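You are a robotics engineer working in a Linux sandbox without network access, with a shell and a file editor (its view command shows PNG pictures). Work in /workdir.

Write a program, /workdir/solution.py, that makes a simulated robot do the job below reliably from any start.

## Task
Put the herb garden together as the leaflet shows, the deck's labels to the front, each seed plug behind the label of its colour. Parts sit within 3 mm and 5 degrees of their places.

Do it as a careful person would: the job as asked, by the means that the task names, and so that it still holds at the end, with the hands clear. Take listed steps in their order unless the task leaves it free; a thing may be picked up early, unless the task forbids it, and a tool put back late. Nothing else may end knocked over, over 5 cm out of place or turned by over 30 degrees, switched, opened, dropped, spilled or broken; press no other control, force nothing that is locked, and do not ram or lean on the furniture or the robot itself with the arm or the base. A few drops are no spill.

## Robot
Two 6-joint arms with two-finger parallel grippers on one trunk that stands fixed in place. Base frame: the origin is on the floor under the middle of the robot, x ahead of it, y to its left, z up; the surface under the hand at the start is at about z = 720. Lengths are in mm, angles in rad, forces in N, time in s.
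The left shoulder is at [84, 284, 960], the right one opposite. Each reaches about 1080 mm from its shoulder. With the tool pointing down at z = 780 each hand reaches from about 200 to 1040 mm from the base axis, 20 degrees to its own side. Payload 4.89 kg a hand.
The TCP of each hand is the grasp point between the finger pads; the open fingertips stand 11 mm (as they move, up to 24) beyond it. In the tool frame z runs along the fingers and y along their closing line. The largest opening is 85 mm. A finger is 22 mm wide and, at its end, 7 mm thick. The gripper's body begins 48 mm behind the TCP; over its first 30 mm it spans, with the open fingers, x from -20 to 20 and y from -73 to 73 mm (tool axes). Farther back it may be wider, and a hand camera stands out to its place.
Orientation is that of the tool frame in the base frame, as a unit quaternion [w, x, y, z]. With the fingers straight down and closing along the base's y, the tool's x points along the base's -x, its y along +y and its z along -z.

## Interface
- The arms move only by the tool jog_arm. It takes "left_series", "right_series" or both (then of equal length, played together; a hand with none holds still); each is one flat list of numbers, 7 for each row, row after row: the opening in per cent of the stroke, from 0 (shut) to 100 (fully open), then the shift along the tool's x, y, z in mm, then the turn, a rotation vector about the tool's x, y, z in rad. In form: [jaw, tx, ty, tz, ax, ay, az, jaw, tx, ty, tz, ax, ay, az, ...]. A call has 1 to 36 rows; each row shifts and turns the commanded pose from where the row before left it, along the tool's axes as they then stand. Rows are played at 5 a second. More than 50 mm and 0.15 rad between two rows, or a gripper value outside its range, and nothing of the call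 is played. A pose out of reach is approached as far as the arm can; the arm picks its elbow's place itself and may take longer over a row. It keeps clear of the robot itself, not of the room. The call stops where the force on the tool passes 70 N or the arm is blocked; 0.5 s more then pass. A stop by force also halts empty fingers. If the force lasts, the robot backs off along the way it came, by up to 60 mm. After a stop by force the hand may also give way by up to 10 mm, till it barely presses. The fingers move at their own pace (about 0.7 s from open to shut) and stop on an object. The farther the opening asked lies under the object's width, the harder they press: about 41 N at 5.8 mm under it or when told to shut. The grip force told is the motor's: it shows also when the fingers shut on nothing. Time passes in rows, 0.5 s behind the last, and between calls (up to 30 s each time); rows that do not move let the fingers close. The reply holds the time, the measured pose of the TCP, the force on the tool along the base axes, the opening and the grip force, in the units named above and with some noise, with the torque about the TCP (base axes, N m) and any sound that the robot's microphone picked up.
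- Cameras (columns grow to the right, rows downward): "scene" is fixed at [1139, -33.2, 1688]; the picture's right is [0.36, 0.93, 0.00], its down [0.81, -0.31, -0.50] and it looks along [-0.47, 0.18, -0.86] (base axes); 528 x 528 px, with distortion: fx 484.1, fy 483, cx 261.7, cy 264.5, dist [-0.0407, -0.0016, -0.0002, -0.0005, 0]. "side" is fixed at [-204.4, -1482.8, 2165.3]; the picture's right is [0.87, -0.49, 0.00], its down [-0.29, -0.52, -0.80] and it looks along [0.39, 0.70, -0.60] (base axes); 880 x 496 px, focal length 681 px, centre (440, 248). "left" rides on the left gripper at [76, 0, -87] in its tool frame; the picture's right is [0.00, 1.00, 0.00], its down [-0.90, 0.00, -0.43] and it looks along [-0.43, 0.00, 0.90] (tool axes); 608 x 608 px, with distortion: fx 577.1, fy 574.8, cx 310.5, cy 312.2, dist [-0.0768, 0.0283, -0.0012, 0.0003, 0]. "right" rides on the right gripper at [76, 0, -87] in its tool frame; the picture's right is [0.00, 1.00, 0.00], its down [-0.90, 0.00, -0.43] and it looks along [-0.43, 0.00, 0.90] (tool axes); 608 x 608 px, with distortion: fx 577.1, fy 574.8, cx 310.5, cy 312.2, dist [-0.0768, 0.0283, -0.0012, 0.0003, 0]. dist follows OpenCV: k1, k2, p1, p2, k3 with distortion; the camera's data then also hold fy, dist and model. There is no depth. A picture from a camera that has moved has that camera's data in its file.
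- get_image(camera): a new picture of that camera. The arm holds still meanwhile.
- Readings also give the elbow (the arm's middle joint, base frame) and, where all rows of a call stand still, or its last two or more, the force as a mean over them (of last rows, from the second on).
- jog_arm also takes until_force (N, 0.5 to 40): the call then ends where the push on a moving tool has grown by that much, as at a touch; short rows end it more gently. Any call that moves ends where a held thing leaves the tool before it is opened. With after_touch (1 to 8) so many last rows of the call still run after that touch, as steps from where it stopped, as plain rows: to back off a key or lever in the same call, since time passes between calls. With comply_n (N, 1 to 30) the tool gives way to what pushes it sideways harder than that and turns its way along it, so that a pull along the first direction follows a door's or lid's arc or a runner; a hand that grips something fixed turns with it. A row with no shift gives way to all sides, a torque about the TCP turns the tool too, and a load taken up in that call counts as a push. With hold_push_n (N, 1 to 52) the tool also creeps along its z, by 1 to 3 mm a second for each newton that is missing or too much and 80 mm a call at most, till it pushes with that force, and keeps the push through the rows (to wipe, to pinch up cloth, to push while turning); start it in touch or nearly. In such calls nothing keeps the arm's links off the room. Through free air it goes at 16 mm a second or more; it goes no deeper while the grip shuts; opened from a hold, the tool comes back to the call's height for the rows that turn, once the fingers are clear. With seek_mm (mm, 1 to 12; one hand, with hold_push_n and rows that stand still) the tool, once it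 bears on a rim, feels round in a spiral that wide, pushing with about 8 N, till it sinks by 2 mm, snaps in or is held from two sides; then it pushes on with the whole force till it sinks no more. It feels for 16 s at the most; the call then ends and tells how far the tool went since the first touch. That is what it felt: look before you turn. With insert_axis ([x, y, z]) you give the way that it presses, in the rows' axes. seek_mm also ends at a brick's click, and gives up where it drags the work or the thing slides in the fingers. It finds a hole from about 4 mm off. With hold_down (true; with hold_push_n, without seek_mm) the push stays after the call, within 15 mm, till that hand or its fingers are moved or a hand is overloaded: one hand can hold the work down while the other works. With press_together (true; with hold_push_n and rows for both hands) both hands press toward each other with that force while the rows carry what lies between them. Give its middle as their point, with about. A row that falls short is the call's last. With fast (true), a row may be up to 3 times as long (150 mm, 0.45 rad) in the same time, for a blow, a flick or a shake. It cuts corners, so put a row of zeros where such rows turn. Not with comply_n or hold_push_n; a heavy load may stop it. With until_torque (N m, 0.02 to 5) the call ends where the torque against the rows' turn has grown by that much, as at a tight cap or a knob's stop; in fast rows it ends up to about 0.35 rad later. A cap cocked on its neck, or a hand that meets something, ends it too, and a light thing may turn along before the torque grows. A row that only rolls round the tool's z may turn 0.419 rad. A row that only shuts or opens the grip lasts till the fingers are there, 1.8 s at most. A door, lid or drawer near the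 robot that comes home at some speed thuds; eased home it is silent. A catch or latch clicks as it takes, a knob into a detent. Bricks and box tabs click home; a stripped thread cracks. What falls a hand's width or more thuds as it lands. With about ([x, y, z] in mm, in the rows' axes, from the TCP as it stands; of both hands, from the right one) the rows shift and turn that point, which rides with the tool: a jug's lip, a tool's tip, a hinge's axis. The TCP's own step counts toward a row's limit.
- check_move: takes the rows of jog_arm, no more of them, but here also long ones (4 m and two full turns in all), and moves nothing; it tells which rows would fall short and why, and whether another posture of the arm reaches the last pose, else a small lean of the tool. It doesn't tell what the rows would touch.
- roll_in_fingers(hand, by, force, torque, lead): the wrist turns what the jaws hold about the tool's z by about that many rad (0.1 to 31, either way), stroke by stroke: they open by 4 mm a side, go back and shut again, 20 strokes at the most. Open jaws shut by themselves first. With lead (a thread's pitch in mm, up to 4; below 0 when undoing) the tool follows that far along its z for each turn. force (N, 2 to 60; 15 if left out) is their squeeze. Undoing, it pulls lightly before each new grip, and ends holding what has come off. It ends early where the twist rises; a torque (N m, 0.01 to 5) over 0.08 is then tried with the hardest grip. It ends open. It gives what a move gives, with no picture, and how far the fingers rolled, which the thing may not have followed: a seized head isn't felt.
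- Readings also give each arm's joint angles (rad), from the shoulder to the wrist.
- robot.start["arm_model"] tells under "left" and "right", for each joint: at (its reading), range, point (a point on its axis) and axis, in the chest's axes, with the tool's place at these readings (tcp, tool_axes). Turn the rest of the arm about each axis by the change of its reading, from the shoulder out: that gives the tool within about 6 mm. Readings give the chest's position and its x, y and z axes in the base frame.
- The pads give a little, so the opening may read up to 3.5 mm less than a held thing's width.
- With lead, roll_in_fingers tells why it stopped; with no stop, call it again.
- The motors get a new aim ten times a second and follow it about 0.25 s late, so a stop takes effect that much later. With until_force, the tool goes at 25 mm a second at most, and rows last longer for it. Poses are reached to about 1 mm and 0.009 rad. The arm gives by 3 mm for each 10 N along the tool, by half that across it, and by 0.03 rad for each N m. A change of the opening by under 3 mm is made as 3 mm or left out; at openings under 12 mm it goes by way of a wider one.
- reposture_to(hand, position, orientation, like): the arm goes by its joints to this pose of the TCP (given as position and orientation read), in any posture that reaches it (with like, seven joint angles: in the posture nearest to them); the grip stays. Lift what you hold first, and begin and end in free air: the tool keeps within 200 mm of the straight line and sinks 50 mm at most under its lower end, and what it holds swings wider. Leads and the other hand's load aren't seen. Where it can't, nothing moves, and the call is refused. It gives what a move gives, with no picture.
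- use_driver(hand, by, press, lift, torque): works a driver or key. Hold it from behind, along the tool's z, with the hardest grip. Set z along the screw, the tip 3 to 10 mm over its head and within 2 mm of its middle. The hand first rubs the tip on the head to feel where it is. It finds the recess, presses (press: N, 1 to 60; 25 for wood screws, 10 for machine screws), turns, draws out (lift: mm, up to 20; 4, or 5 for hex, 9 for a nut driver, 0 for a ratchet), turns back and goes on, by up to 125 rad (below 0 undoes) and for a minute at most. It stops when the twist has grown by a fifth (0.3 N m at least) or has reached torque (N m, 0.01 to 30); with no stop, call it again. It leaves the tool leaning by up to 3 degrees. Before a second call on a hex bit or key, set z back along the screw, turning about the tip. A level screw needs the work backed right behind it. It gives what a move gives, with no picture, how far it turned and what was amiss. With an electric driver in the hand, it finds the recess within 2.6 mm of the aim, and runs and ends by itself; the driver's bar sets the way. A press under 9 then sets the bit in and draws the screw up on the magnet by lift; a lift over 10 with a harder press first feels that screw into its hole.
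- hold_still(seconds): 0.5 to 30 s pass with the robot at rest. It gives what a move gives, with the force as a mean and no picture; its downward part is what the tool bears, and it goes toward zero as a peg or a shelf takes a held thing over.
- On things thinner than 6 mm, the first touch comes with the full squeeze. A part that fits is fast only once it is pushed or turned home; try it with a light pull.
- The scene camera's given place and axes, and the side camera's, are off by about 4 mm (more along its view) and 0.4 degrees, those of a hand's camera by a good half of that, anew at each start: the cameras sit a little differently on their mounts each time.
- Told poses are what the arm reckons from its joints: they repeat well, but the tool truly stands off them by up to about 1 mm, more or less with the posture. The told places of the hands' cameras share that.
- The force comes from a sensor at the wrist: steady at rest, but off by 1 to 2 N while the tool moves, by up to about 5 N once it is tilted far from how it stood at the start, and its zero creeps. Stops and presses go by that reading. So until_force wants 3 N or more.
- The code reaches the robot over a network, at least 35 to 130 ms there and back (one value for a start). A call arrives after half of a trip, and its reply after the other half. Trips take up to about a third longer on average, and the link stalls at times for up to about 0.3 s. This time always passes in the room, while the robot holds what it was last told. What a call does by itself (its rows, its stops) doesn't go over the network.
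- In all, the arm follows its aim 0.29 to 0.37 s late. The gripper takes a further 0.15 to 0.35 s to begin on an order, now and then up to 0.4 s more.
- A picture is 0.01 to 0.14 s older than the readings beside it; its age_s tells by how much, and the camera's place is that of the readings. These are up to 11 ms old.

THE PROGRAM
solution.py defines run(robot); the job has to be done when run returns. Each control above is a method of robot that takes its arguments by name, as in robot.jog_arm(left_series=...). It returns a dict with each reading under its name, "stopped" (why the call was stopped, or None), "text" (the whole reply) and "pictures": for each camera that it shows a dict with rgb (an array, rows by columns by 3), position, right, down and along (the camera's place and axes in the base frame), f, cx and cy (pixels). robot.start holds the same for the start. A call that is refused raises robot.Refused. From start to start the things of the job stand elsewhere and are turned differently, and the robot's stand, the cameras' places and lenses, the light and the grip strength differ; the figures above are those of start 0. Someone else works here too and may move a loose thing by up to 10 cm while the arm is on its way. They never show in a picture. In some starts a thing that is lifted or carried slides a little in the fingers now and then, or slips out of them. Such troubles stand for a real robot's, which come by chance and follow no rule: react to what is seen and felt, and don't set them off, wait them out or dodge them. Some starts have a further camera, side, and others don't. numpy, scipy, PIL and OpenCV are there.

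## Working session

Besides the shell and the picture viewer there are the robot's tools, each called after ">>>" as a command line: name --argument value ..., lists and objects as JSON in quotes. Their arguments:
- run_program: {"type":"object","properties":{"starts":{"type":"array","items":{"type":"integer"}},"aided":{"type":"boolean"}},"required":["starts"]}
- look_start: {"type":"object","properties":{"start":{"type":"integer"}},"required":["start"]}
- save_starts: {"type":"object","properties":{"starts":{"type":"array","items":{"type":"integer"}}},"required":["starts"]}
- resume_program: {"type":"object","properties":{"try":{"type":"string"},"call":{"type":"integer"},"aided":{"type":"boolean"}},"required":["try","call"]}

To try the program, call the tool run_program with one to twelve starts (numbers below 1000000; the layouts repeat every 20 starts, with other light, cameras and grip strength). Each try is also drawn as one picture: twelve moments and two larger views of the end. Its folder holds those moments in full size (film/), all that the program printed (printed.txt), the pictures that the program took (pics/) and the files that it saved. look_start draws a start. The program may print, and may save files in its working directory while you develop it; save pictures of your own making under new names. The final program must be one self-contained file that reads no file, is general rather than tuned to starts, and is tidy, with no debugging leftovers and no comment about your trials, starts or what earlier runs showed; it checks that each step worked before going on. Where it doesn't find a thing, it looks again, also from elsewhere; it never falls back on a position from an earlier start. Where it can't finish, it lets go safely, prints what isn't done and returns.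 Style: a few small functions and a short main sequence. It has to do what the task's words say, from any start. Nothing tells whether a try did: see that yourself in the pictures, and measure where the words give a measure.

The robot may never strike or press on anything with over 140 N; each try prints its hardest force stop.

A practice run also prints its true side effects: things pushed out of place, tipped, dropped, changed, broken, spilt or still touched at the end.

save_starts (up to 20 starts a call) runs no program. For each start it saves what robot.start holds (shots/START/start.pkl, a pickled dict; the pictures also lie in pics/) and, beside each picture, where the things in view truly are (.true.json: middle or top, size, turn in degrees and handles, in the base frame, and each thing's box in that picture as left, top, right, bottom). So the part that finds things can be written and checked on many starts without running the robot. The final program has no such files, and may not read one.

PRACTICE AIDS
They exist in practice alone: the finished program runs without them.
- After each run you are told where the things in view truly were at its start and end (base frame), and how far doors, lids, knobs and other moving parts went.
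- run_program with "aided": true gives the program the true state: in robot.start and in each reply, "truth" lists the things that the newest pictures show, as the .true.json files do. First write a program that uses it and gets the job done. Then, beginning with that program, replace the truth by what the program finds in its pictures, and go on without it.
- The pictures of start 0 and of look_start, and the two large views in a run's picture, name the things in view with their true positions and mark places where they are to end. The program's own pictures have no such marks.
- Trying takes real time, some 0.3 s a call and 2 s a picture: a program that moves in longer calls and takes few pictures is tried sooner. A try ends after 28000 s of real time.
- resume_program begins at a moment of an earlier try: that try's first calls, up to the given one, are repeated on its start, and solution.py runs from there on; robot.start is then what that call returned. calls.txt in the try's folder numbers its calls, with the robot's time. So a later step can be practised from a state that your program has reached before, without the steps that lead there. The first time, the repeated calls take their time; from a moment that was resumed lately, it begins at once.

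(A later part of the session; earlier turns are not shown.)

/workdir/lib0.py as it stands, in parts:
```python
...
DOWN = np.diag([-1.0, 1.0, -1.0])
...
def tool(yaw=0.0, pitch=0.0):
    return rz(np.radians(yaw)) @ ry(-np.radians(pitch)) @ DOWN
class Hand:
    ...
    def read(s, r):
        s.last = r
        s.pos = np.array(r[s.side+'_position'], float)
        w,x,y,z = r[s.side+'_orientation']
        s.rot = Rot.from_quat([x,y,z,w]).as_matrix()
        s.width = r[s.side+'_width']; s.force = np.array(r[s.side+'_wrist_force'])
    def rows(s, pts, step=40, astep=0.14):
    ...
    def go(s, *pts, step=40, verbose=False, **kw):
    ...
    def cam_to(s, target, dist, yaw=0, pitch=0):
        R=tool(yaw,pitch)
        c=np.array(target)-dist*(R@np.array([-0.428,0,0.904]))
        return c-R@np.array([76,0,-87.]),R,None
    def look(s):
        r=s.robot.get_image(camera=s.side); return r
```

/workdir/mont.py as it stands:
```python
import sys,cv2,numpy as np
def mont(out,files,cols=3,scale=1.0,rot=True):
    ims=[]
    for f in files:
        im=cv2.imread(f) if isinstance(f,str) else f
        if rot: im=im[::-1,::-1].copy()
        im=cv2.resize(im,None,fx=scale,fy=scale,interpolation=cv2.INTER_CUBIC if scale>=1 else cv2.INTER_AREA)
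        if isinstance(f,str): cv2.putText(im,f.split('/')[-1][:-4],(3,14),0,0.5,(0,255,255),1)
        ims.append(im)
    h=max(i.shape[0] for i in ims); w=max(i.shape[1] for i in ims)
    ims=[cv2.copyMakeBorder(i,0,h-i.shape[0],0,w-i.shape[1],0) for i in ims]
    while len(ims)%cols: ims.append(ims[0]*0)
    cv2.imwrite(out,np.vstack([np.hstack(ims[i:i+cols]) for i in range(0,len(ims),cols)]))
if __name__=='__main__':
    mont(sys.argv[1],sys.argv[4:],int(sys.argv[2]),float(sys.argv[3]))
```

View /workdir/v/a.png

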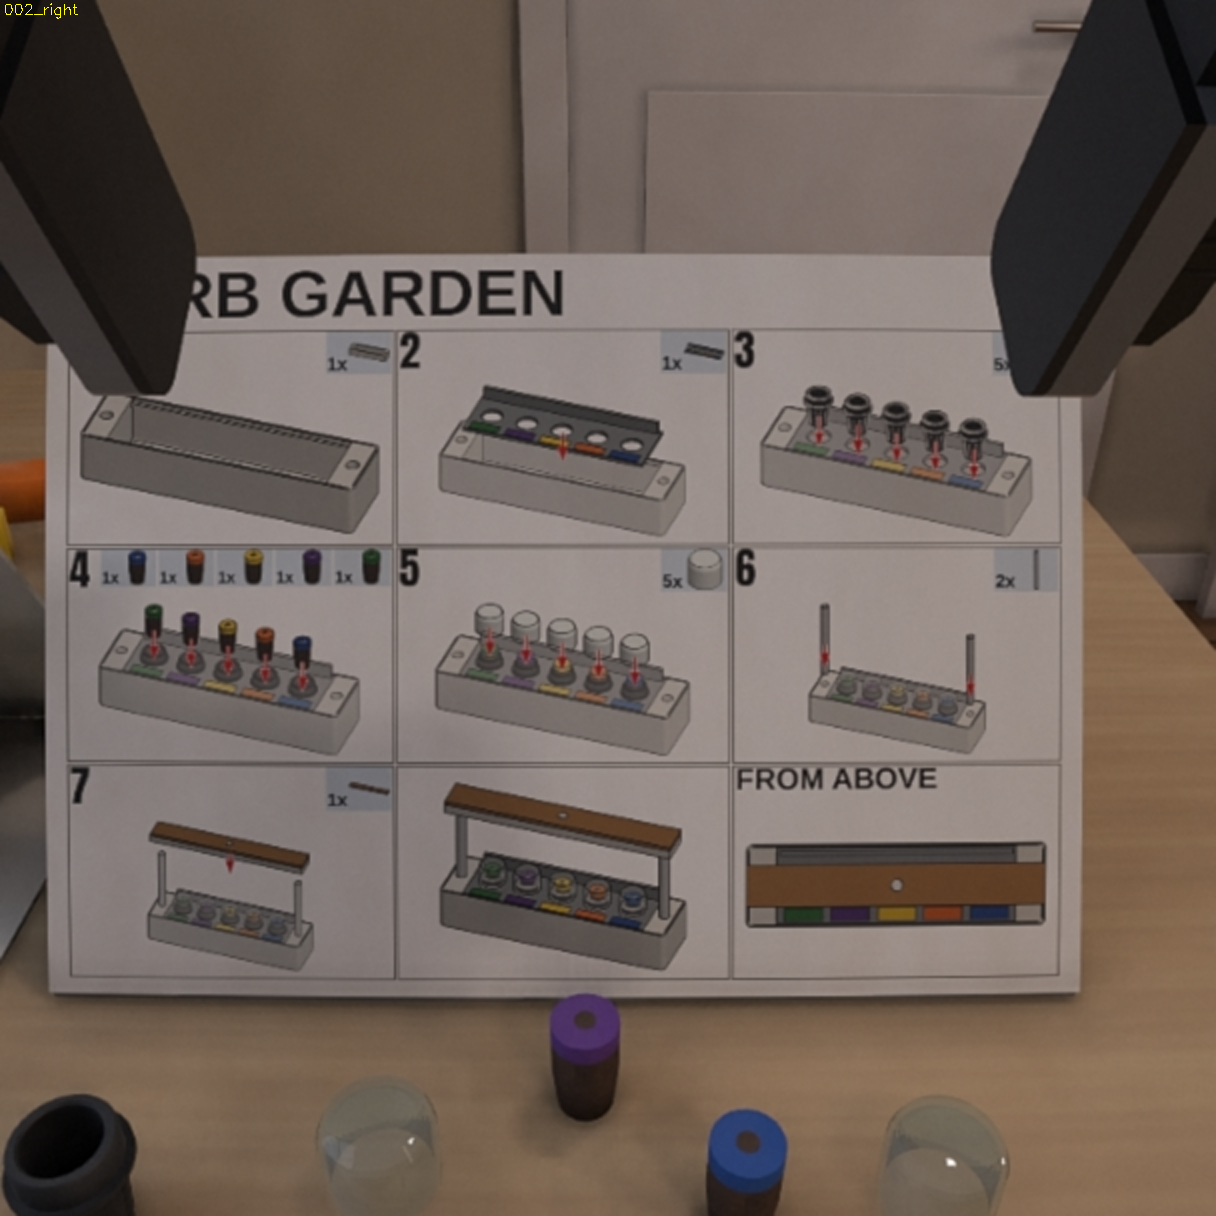

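View /workdir/v/b.png

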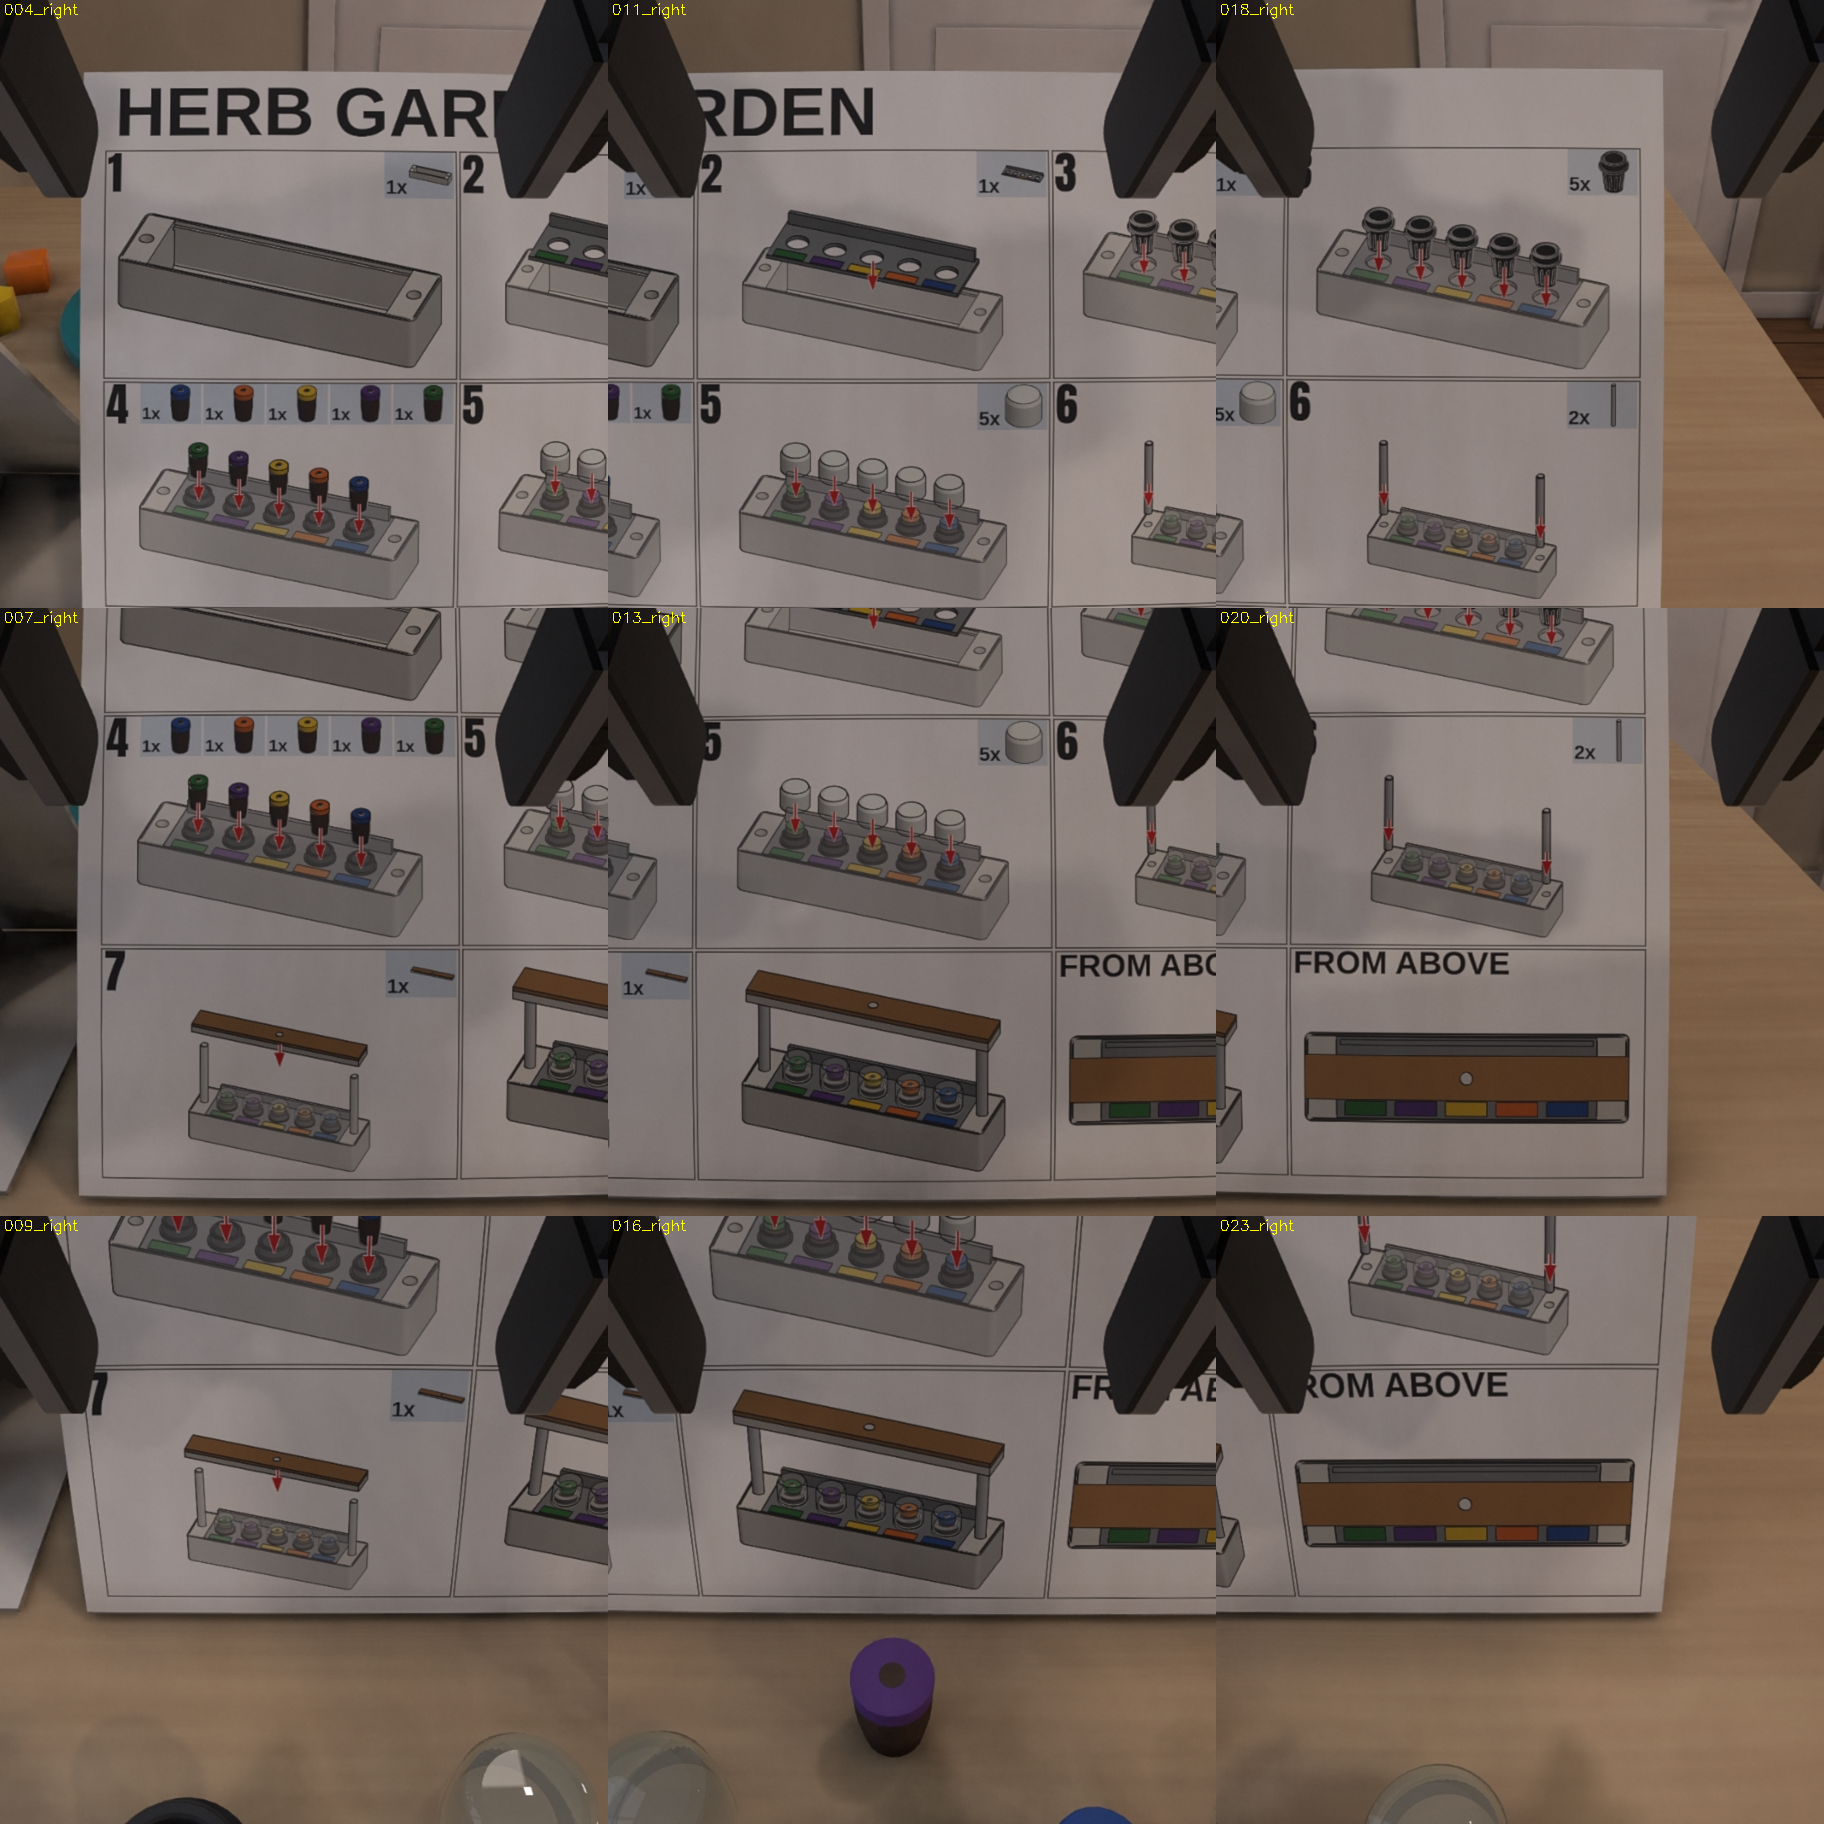

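```bash
cd /workdir; P=runs/002_start0/pics; python3 mont.py v/a.png 3 1 $P/{026,029,031,034,036,038}_right.png;  python3 mont.py v/b.png 2 1.3 $P/041_right.png $P/{044,048,052}_left.png
```

```text
(no output)
```

View /workdir/v/a.png

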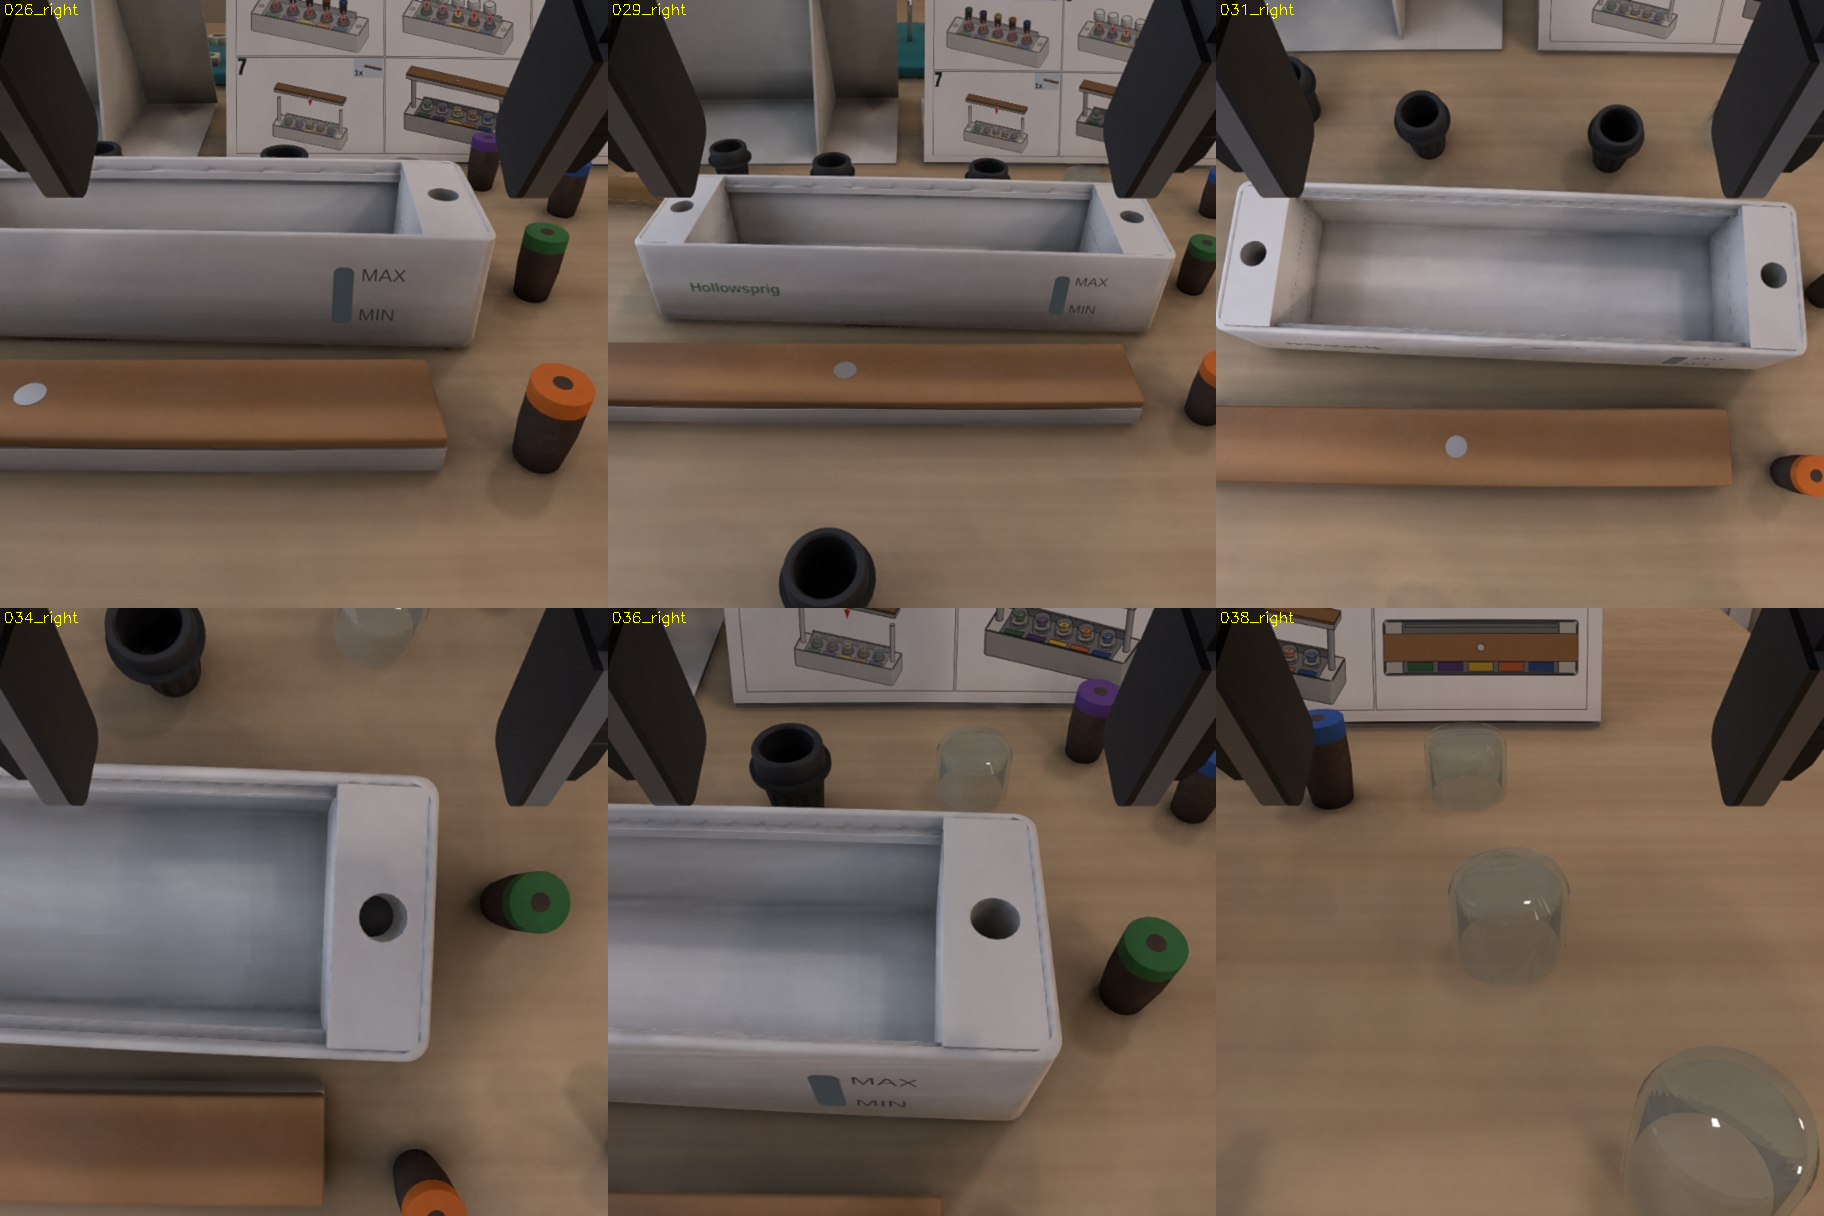

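View /workdir/v/b.png

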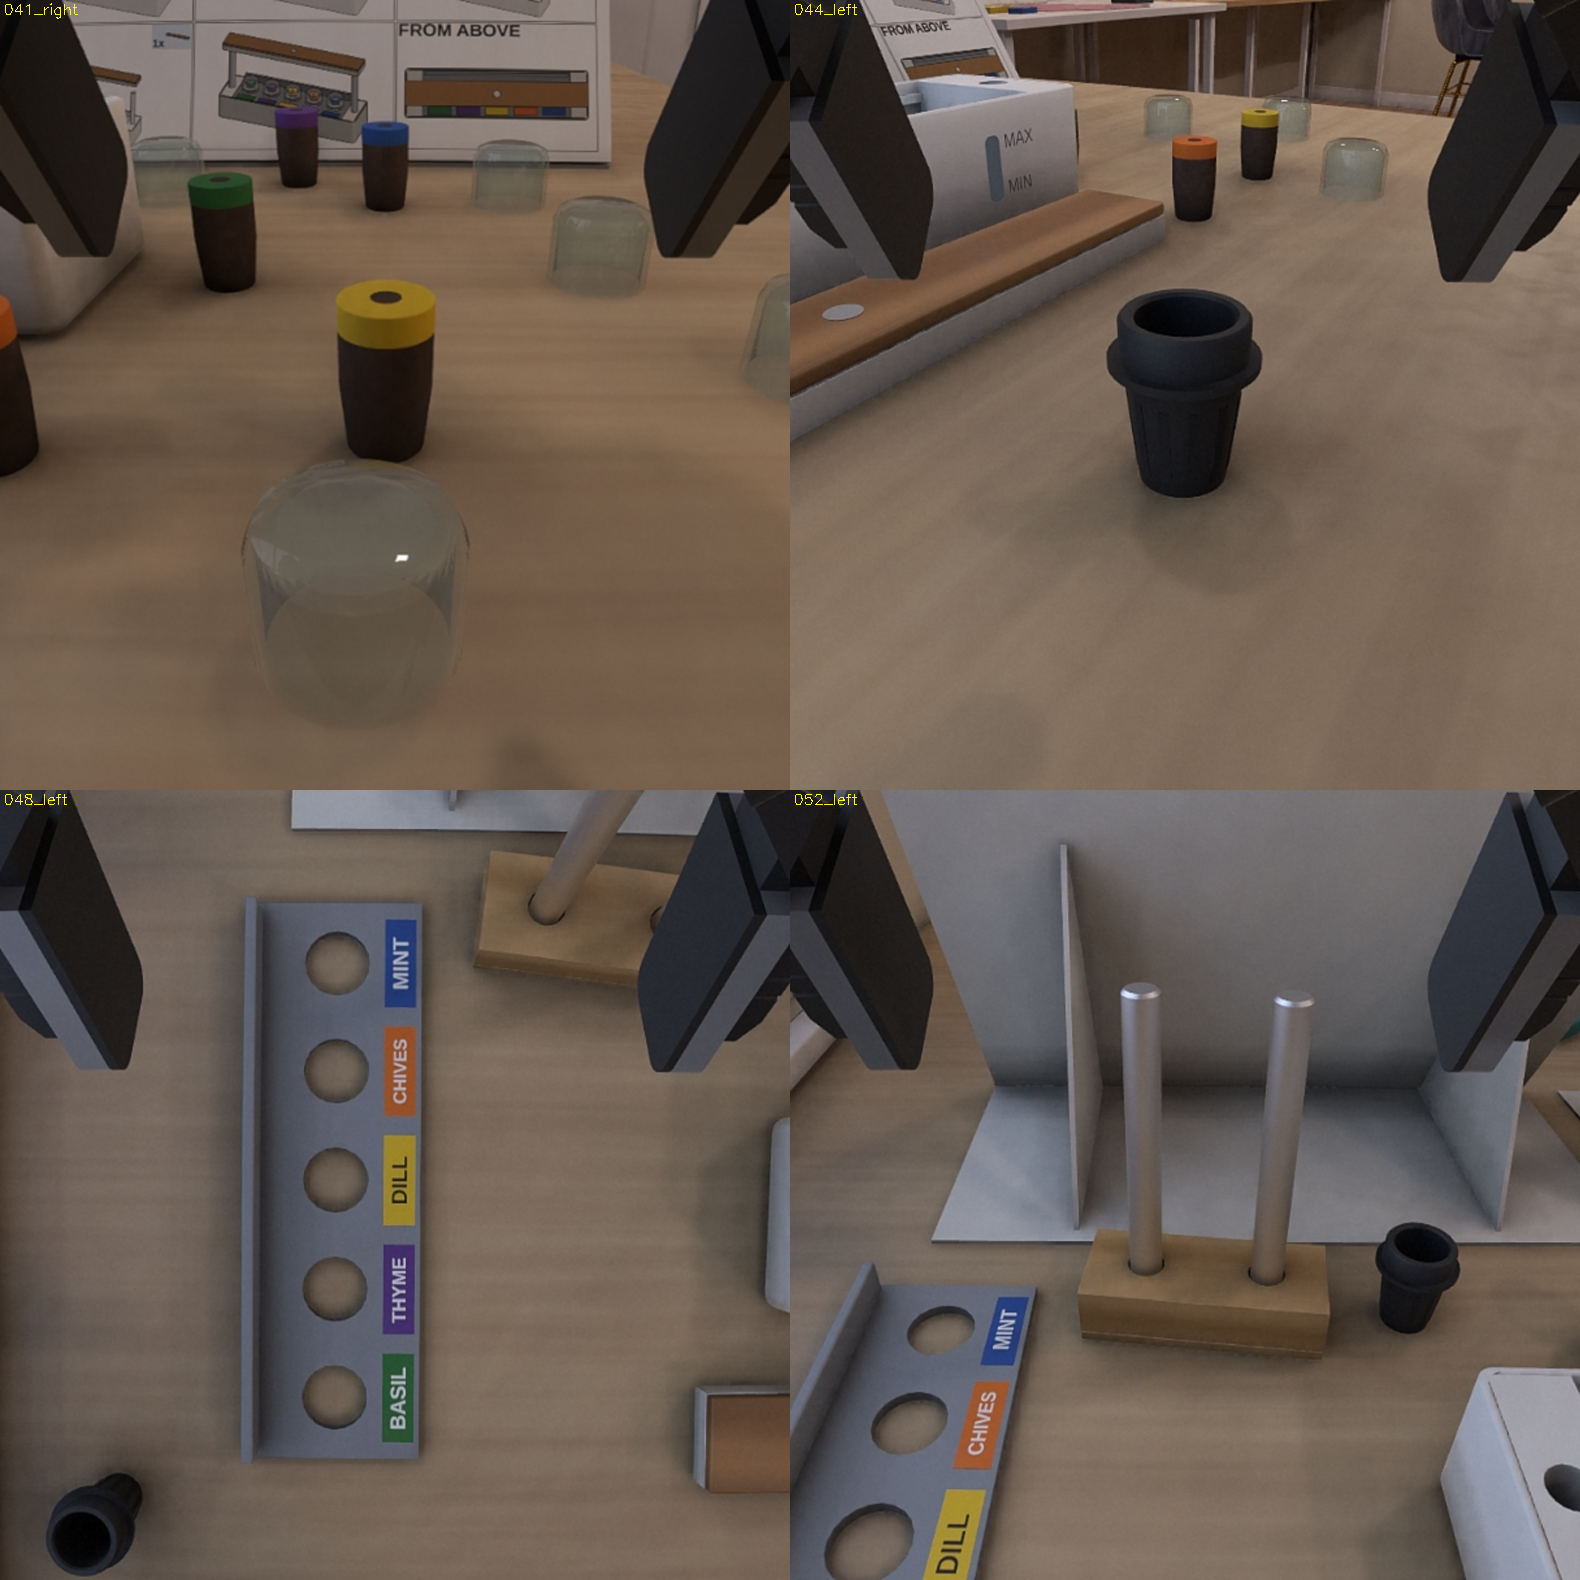

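```bash
cd /workdir
cat > t1.py <<'EOF'
import cv2,numpy as np,pickle
from mont import mont
ims=[]
for i in (2,8,13,17):
    d=pickle.load(open(f'shots/{i}/start.pkl','rb'))['pictures']['right']
    rgb=d['rgb']; L=np.log(cv2.GaussianBlur(rgb.astype(np.float32),(0,0),1.0)+4)
    a=L[...,0]-L[...,1]; b=L[...,1]-L[...,2]
    print(i,np.median(a),np.median(b),np.median(rgb,axis=(0,1)),d['f'],d['dist'])
    ims.append(rgb[...,::-1])
    for c in (a,a-0.6*b):
        ims.append(cv2.cvtColor(np.clip(128+(c-np.median(c))*1000,0,255).astype(np.uint8),cv2.COLOR_GRAY2BGR))
mont('v/a.png',ims,3,0.7)
for i in range(20):
    d=pickle.load(open(f'shots/{i}/start.pkl','rb'))
    print(i,[(d['pictures'][s]['f'],d['pictures'][s]['rgb'].shape[:2],np.round(d['pictures'][s]['position']-d[s+'_position'],1).tolist(),d['pictures'][s]['along'].tolist()) for s in('left','right')])
EOF
python3 t1.py
```

```text
2 0.13371134 0.16285992 [159. 138. 116.] 577.1 [-0.0768  0.0283 -0.0012  0.0003  0.    ]
8 0.17301702 0.23452425 [129. 108.  86.] 577.1 [-0.0768  0.0283 -0.0012  0.0003  0.    ]
13 0.16836095 0.21195602 [149. 125. 101.] 577.1 [-0.0768  0.0283 -0.0012  0.0003  0.    ]
17 0.043591976 0.0747056 [127. 121. 112.] 577.1 [-0.0768  0.0283 -0.0012  0.0003  0.    ]
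0 [(577.1, (608, 608), [-75.6, -0.4, 87.1], [0.4287, 0.0005, -0.9034]), (577.1, (608, 608), [-76.5, 0.5, 87.3], [0.4278, 0.0004, -0.9039])]
1 [(577.1, (608, 608), [-75.8, 0.8, 86.6], [0.4325, 0.0013, -0.9017]), (577.1, (608, 608), [-74.7, -0.8, 87.0], [0.4317, 0.0015, -0.902])]
2 [(577.1, (608, 608), [-75.3, -0.5, 86.7], [0.4309, 0.0005, -0.9024]), (577.1, (608, 608), [-77.3, 0.1, 87.0], [0.4318, 0.0007, -0.902])]
3 [(577.1, (608, 608), [-76.4, -0.4, 87.0], [0.4302, -0.0012, -0.9027]), (577.1, (608, 608), [-75.0, 1.3, 87.2], [0.4319, -0.0006, -0.902])]
4 [(577.1, (608, 608), [-75.9, -0.5, 86.9], [0.43, 0.0011, -0.9028]), (577.1, (608, 608), [-76.5, 0.5, 87.4], [0.4286, 0.0005, -0.9035])]
5 [(577.1, (608, 608), [-75.5, 0.1, 86.8], [0.4306, 0.0018, -0.9025]), (577.1, (608, 608), [-75.3, -1.0, 87.4], [0.4301, -0.0018, -0.9027])]
6 [(577.1, (608, 608), [-75.9, -0.4, 86.8], [0.4274, 0.0002, -0.9041]), (577.1, (608, 608), [-76.1, 1.0, 87.2], [0.4308, -0.0011, -0.9025])]
7 [(577.1, (608, 608), [-75.2, 0.3, 86.5], [0.4323, -0.0013, -0.9017]), (577.1, (608, 608), [-75.5, -1.8, 87.2], [0.4328, -0.0015, -0.9015])]
8 [(577.1, (608, 608), [-75.6, -0.6, 86.8], [0.4308, 0.0018, -0.9025]), (577.1, (608, 608), [-75.5, 0.6, 84.7], [0.4316, -0.0014, -0.9021])]
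9 [(577.1, (608, 608), [-76.3, -0.4, 86.6], [0.4297, 0.0013, -0.903]), (577.1, (608, 608), [-75.3, 1.1, 87.1], [0.4308, 0.001, -0.9024])]
10 [(577.1, (608, 608), [-76.4, 0.2, 86.9], [0.4312, -0.0005, -0.9023]), (577.1, (608, 608), [-74.3, 0.4, 87.1], [0.4311, -0.0008, -0.9023])]
11 [(577.1, (608, 608), [-76.1, -0.3, 86.9], [0.4284, 0.0003, -0.9036]), (577.1, (608, 608), [-75.5, 1.1, 87.1], [0.4297, -0.002, -0.903])]
12 [(577.1, (608, 608), [-75.5, -0.8, 86.7], [0.4307, -0.0013, -0.9024]), (577.1, (608, 608), [-76.8, 0.2, 87.1], [0.4298, -0.0003, -0.9029])]
13 [(577.1, (608, 608), [-75.0, 0.3, 86.7], [0.432, -0.0007, -0.9019]), (577.1, (608, 608), [-76.4, -0.8, 87.3], [0.4312, -0.0006, -0.9023])]
14 [(577.1, (608, 608), [-75.8, -1.0, 86.9], [0.4299, 0.0002, -0.9029]), (577.1, (608, 608), [-76.7, 1.3, 87.4], [0.4285, -0.0007, -0.9035])]
15 [(577.1, (608, 608), [-76.1, 0.5, 87.1], [0.4308, -0.0017, -0.9024]), (577.1, (608, 608), [-74.5, -0.1, 87.1], [0.4313, -0.0014, -0.9022])]
16 [(577.1, (608, 608), [-75.1, -0.1, 86.8], [0.4307, 0.0002, -0.9025]), (577.1, (608, 608), [-76.7, -0.8, 87.1], [0.432, -0.0032, -0.9019])]
17 [(577.1, (608, 608), [-75.5, -0.8, 86.9], [0.4287, -0.0001, -0.9035]), (577.1, (608, 608), [-77.1, 0.5, 87.4], [0.4282, 0.0004, -0.9037])]
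18 [(577.1, (608, 608), [-75.1, -0.4, 87.0], [0.4297, 0.0016, -0.903]), (577.1, (608, 608), [-76.4, -0.7, 87.2], [0.4304, 0.0003, -0.9026])]
19 [(577.1, (608, 608), [-76.2, 0.0, 87.0], [0.4303, -0.0007, -0.9027]), (577.1, (608, 608), [-74.7, 0.9, 87.2], [0.4303, 0.0009, -0.9027])]
```

View /workdir/v/a.png

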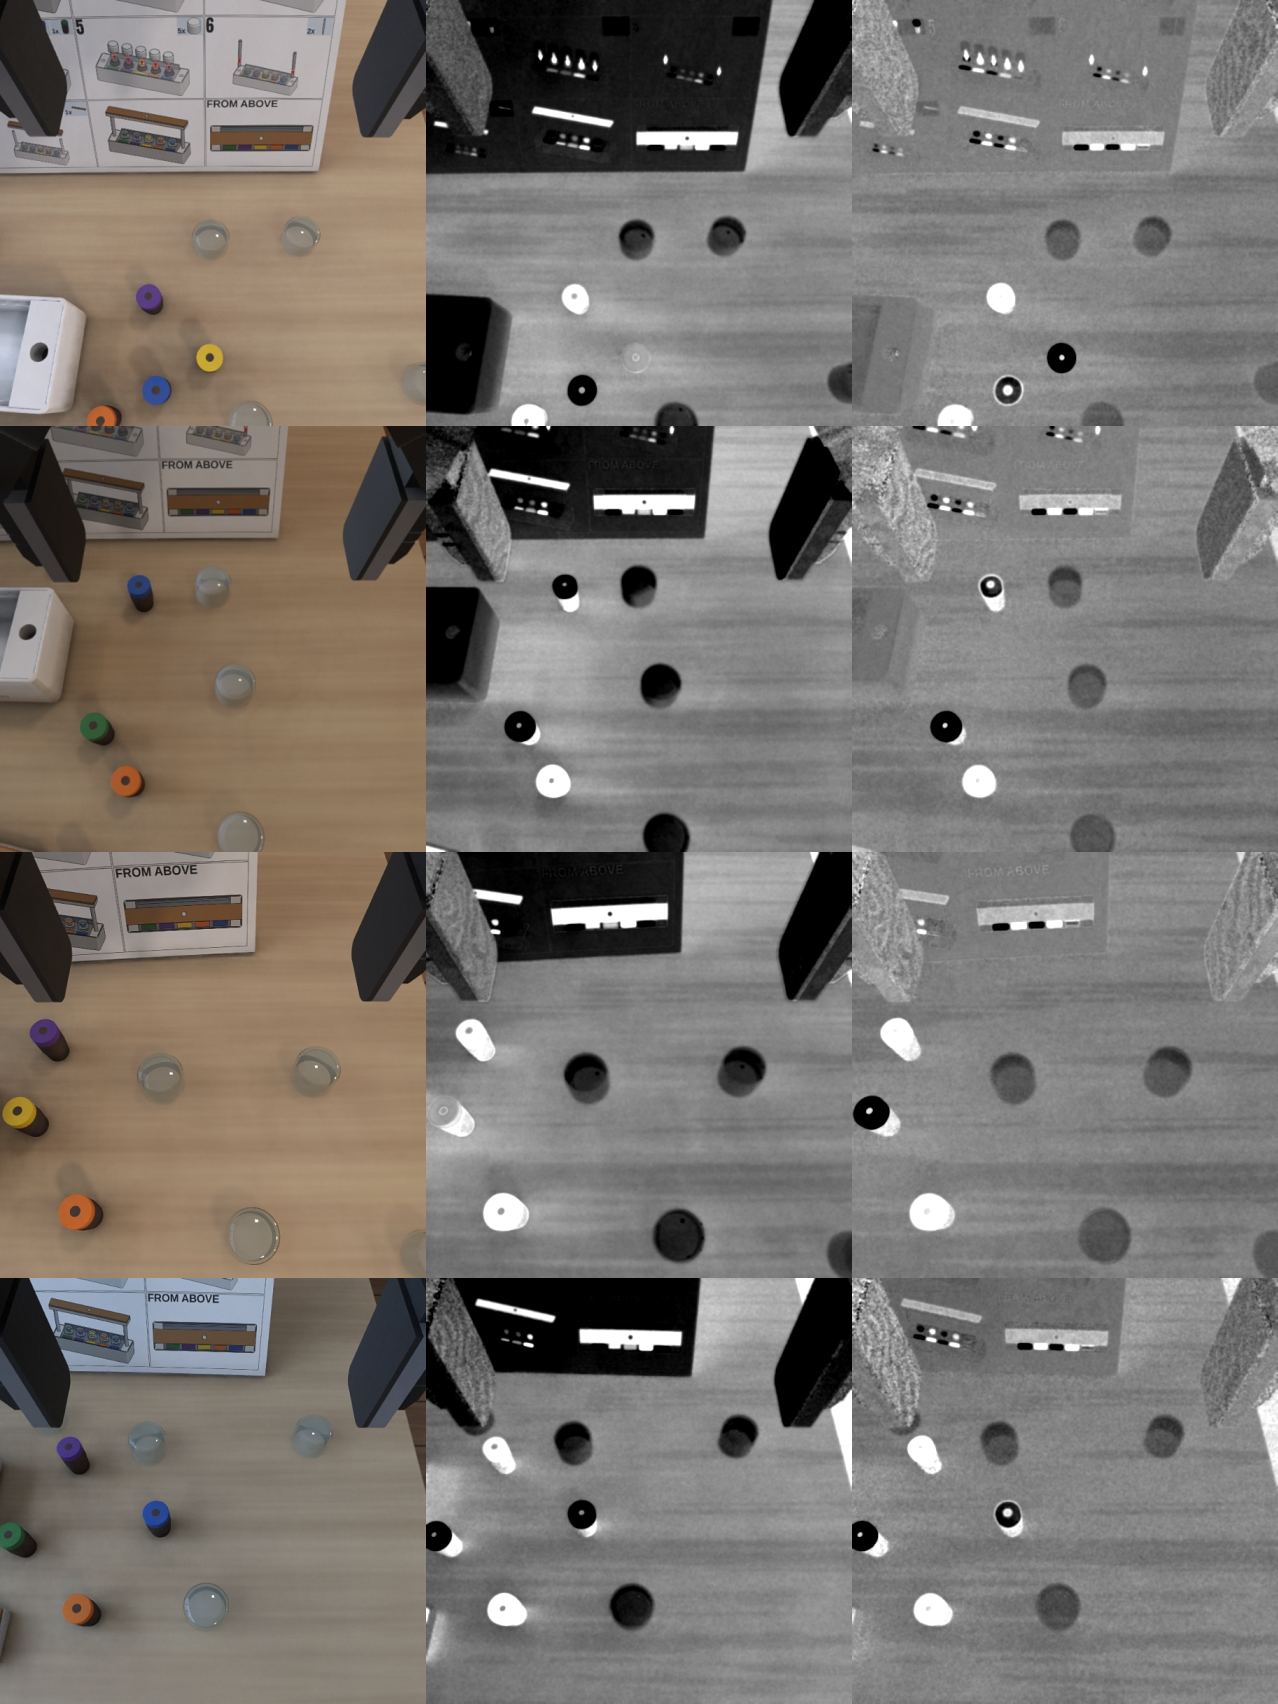

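>>> look_start --start 12

```text
clock: 0.0
left_position: [555.2, 261.0, 1046.6]
left_orientation: [0.0, 0.0, 1.0, 0.0]
left_wrist_force: [0.0, 0.0, 0.0]
left_torque: [0.0, 0.0, 0.0]
left_width: 85.2
left_grasp_force: 0.1
left_joint angles: [0.051, 0.052, 0.0, 1.766, 1.819, 1.571, 0.051]
left_elbow: [82.1, 412.0, 1383.9]
right_position: [509.6, -231.7, 1062.3]
right_orientation: [0.0, -0.001, 1.0, 0.0]
right_wrist_force: [0.0, 0.0, 0.0]
right_torque: [0.0, 0.0, 0.0]
right_width: 85.2
right_grasp_force: 0.0
right_joint angles: [0.117, -0.035, 0.0, 1.813, 1.777, 1.571, 0.117]
right_elbow: [44.0, -415.1, 1384.9]
chest position: [-0.0, 0.0, 960.1]
chest axes: [[1.0, 0.0, 0.0], [0.0, 1.0, 0.0], [0.0, 0.0, 1.0]]
pictures: runs/003_start12/pics/000_scene.png, runs/003_start12/pics/000_right.png, runs/003_start12/pics/000_left.png, runs/003_start12/pics/000_side.png
```

```bash
cd /workdir; python3 -c "
from mont import mont
P='runs/003_start12/pics/'
mont('v/a.png',[P+'000_scene.png',P+'000_left.png'],2,1,False)"
cat lib0.py > solution.py; cat >> solution.py <<'EOF'
def rv(h,R): return np.round(Rot.from_matrix(h.rot@R.T).as_rotvec()*1000,1)
def raw(h,rows,**kw):
    r=h.robot.jog_arm(**{h.side+'_series':[float(v) for row in rows for v in row]},**kw); h.read(r)
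    print('  raw',rows[0],len(rows),'t',r['clock'],h.pos,rv(h,DOWN),h.width,h.force); return r
def run(robot):
    L,Rr=Hand(robot,'left'),Hand(robot,'right')
    Rr.go(([500,-200,950],tool(),None)); print(rv(Rr,DOWN))
    z=[100,0,0,0,0,0,0]
    for i in range(3): raw(Rr,[z])
    raw(Rr,[z]*5)
    for i in range(4): raw(Rr,[[100,0.3,0,0,0,0,0]])
    for i in range(4): raw(Rr,[[100,-0.3,0,0,0,0,0]])
    for i in range(3): raw(Rr,[[100,0,0,0,0,0,0.003]])
    for i in range(3): raw(Rr,[[100,0,0,0,0,0,-0.003]])
    for i in range(3):
        raw(Rr,[[100,30,20,10,0,0,0]]*3); raw(Rr,[z]*2); raw(Rr,[[100,-30,-20,-10,0,0,0]]*3); raw(Rr,[z]*2)
    r=robot.hold_still(seconds=1); print(r['right_position'], list(r['pictures']))
    print(robot.check_move(right_series=[100,-900,0,0,0,0,0]))
    print(robot.check_move(right_series=[100,-100,0,0,0,0,0]))
    print(robot.check_move(right_series=[100,0,0,0,0,0,3.5]))
    print(list(Rr.look()))
    # view of the left gripper from the right camera
    L.go(([520,250,920],tool(90),None))
    Rr.go(Rr.cam_to([520,250,1010],420,90,64.7)); Rr.look()
    L.go((None,tool(0),None)); Rr.look()
    L.go((None,tool(-90),45)); Rr.look(); L.look()
    L.go((None,tool(-90),15),(None,None,None),(None,None,None)); Rr.look(); L.look()
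EOF
```

```text
(no output)
```

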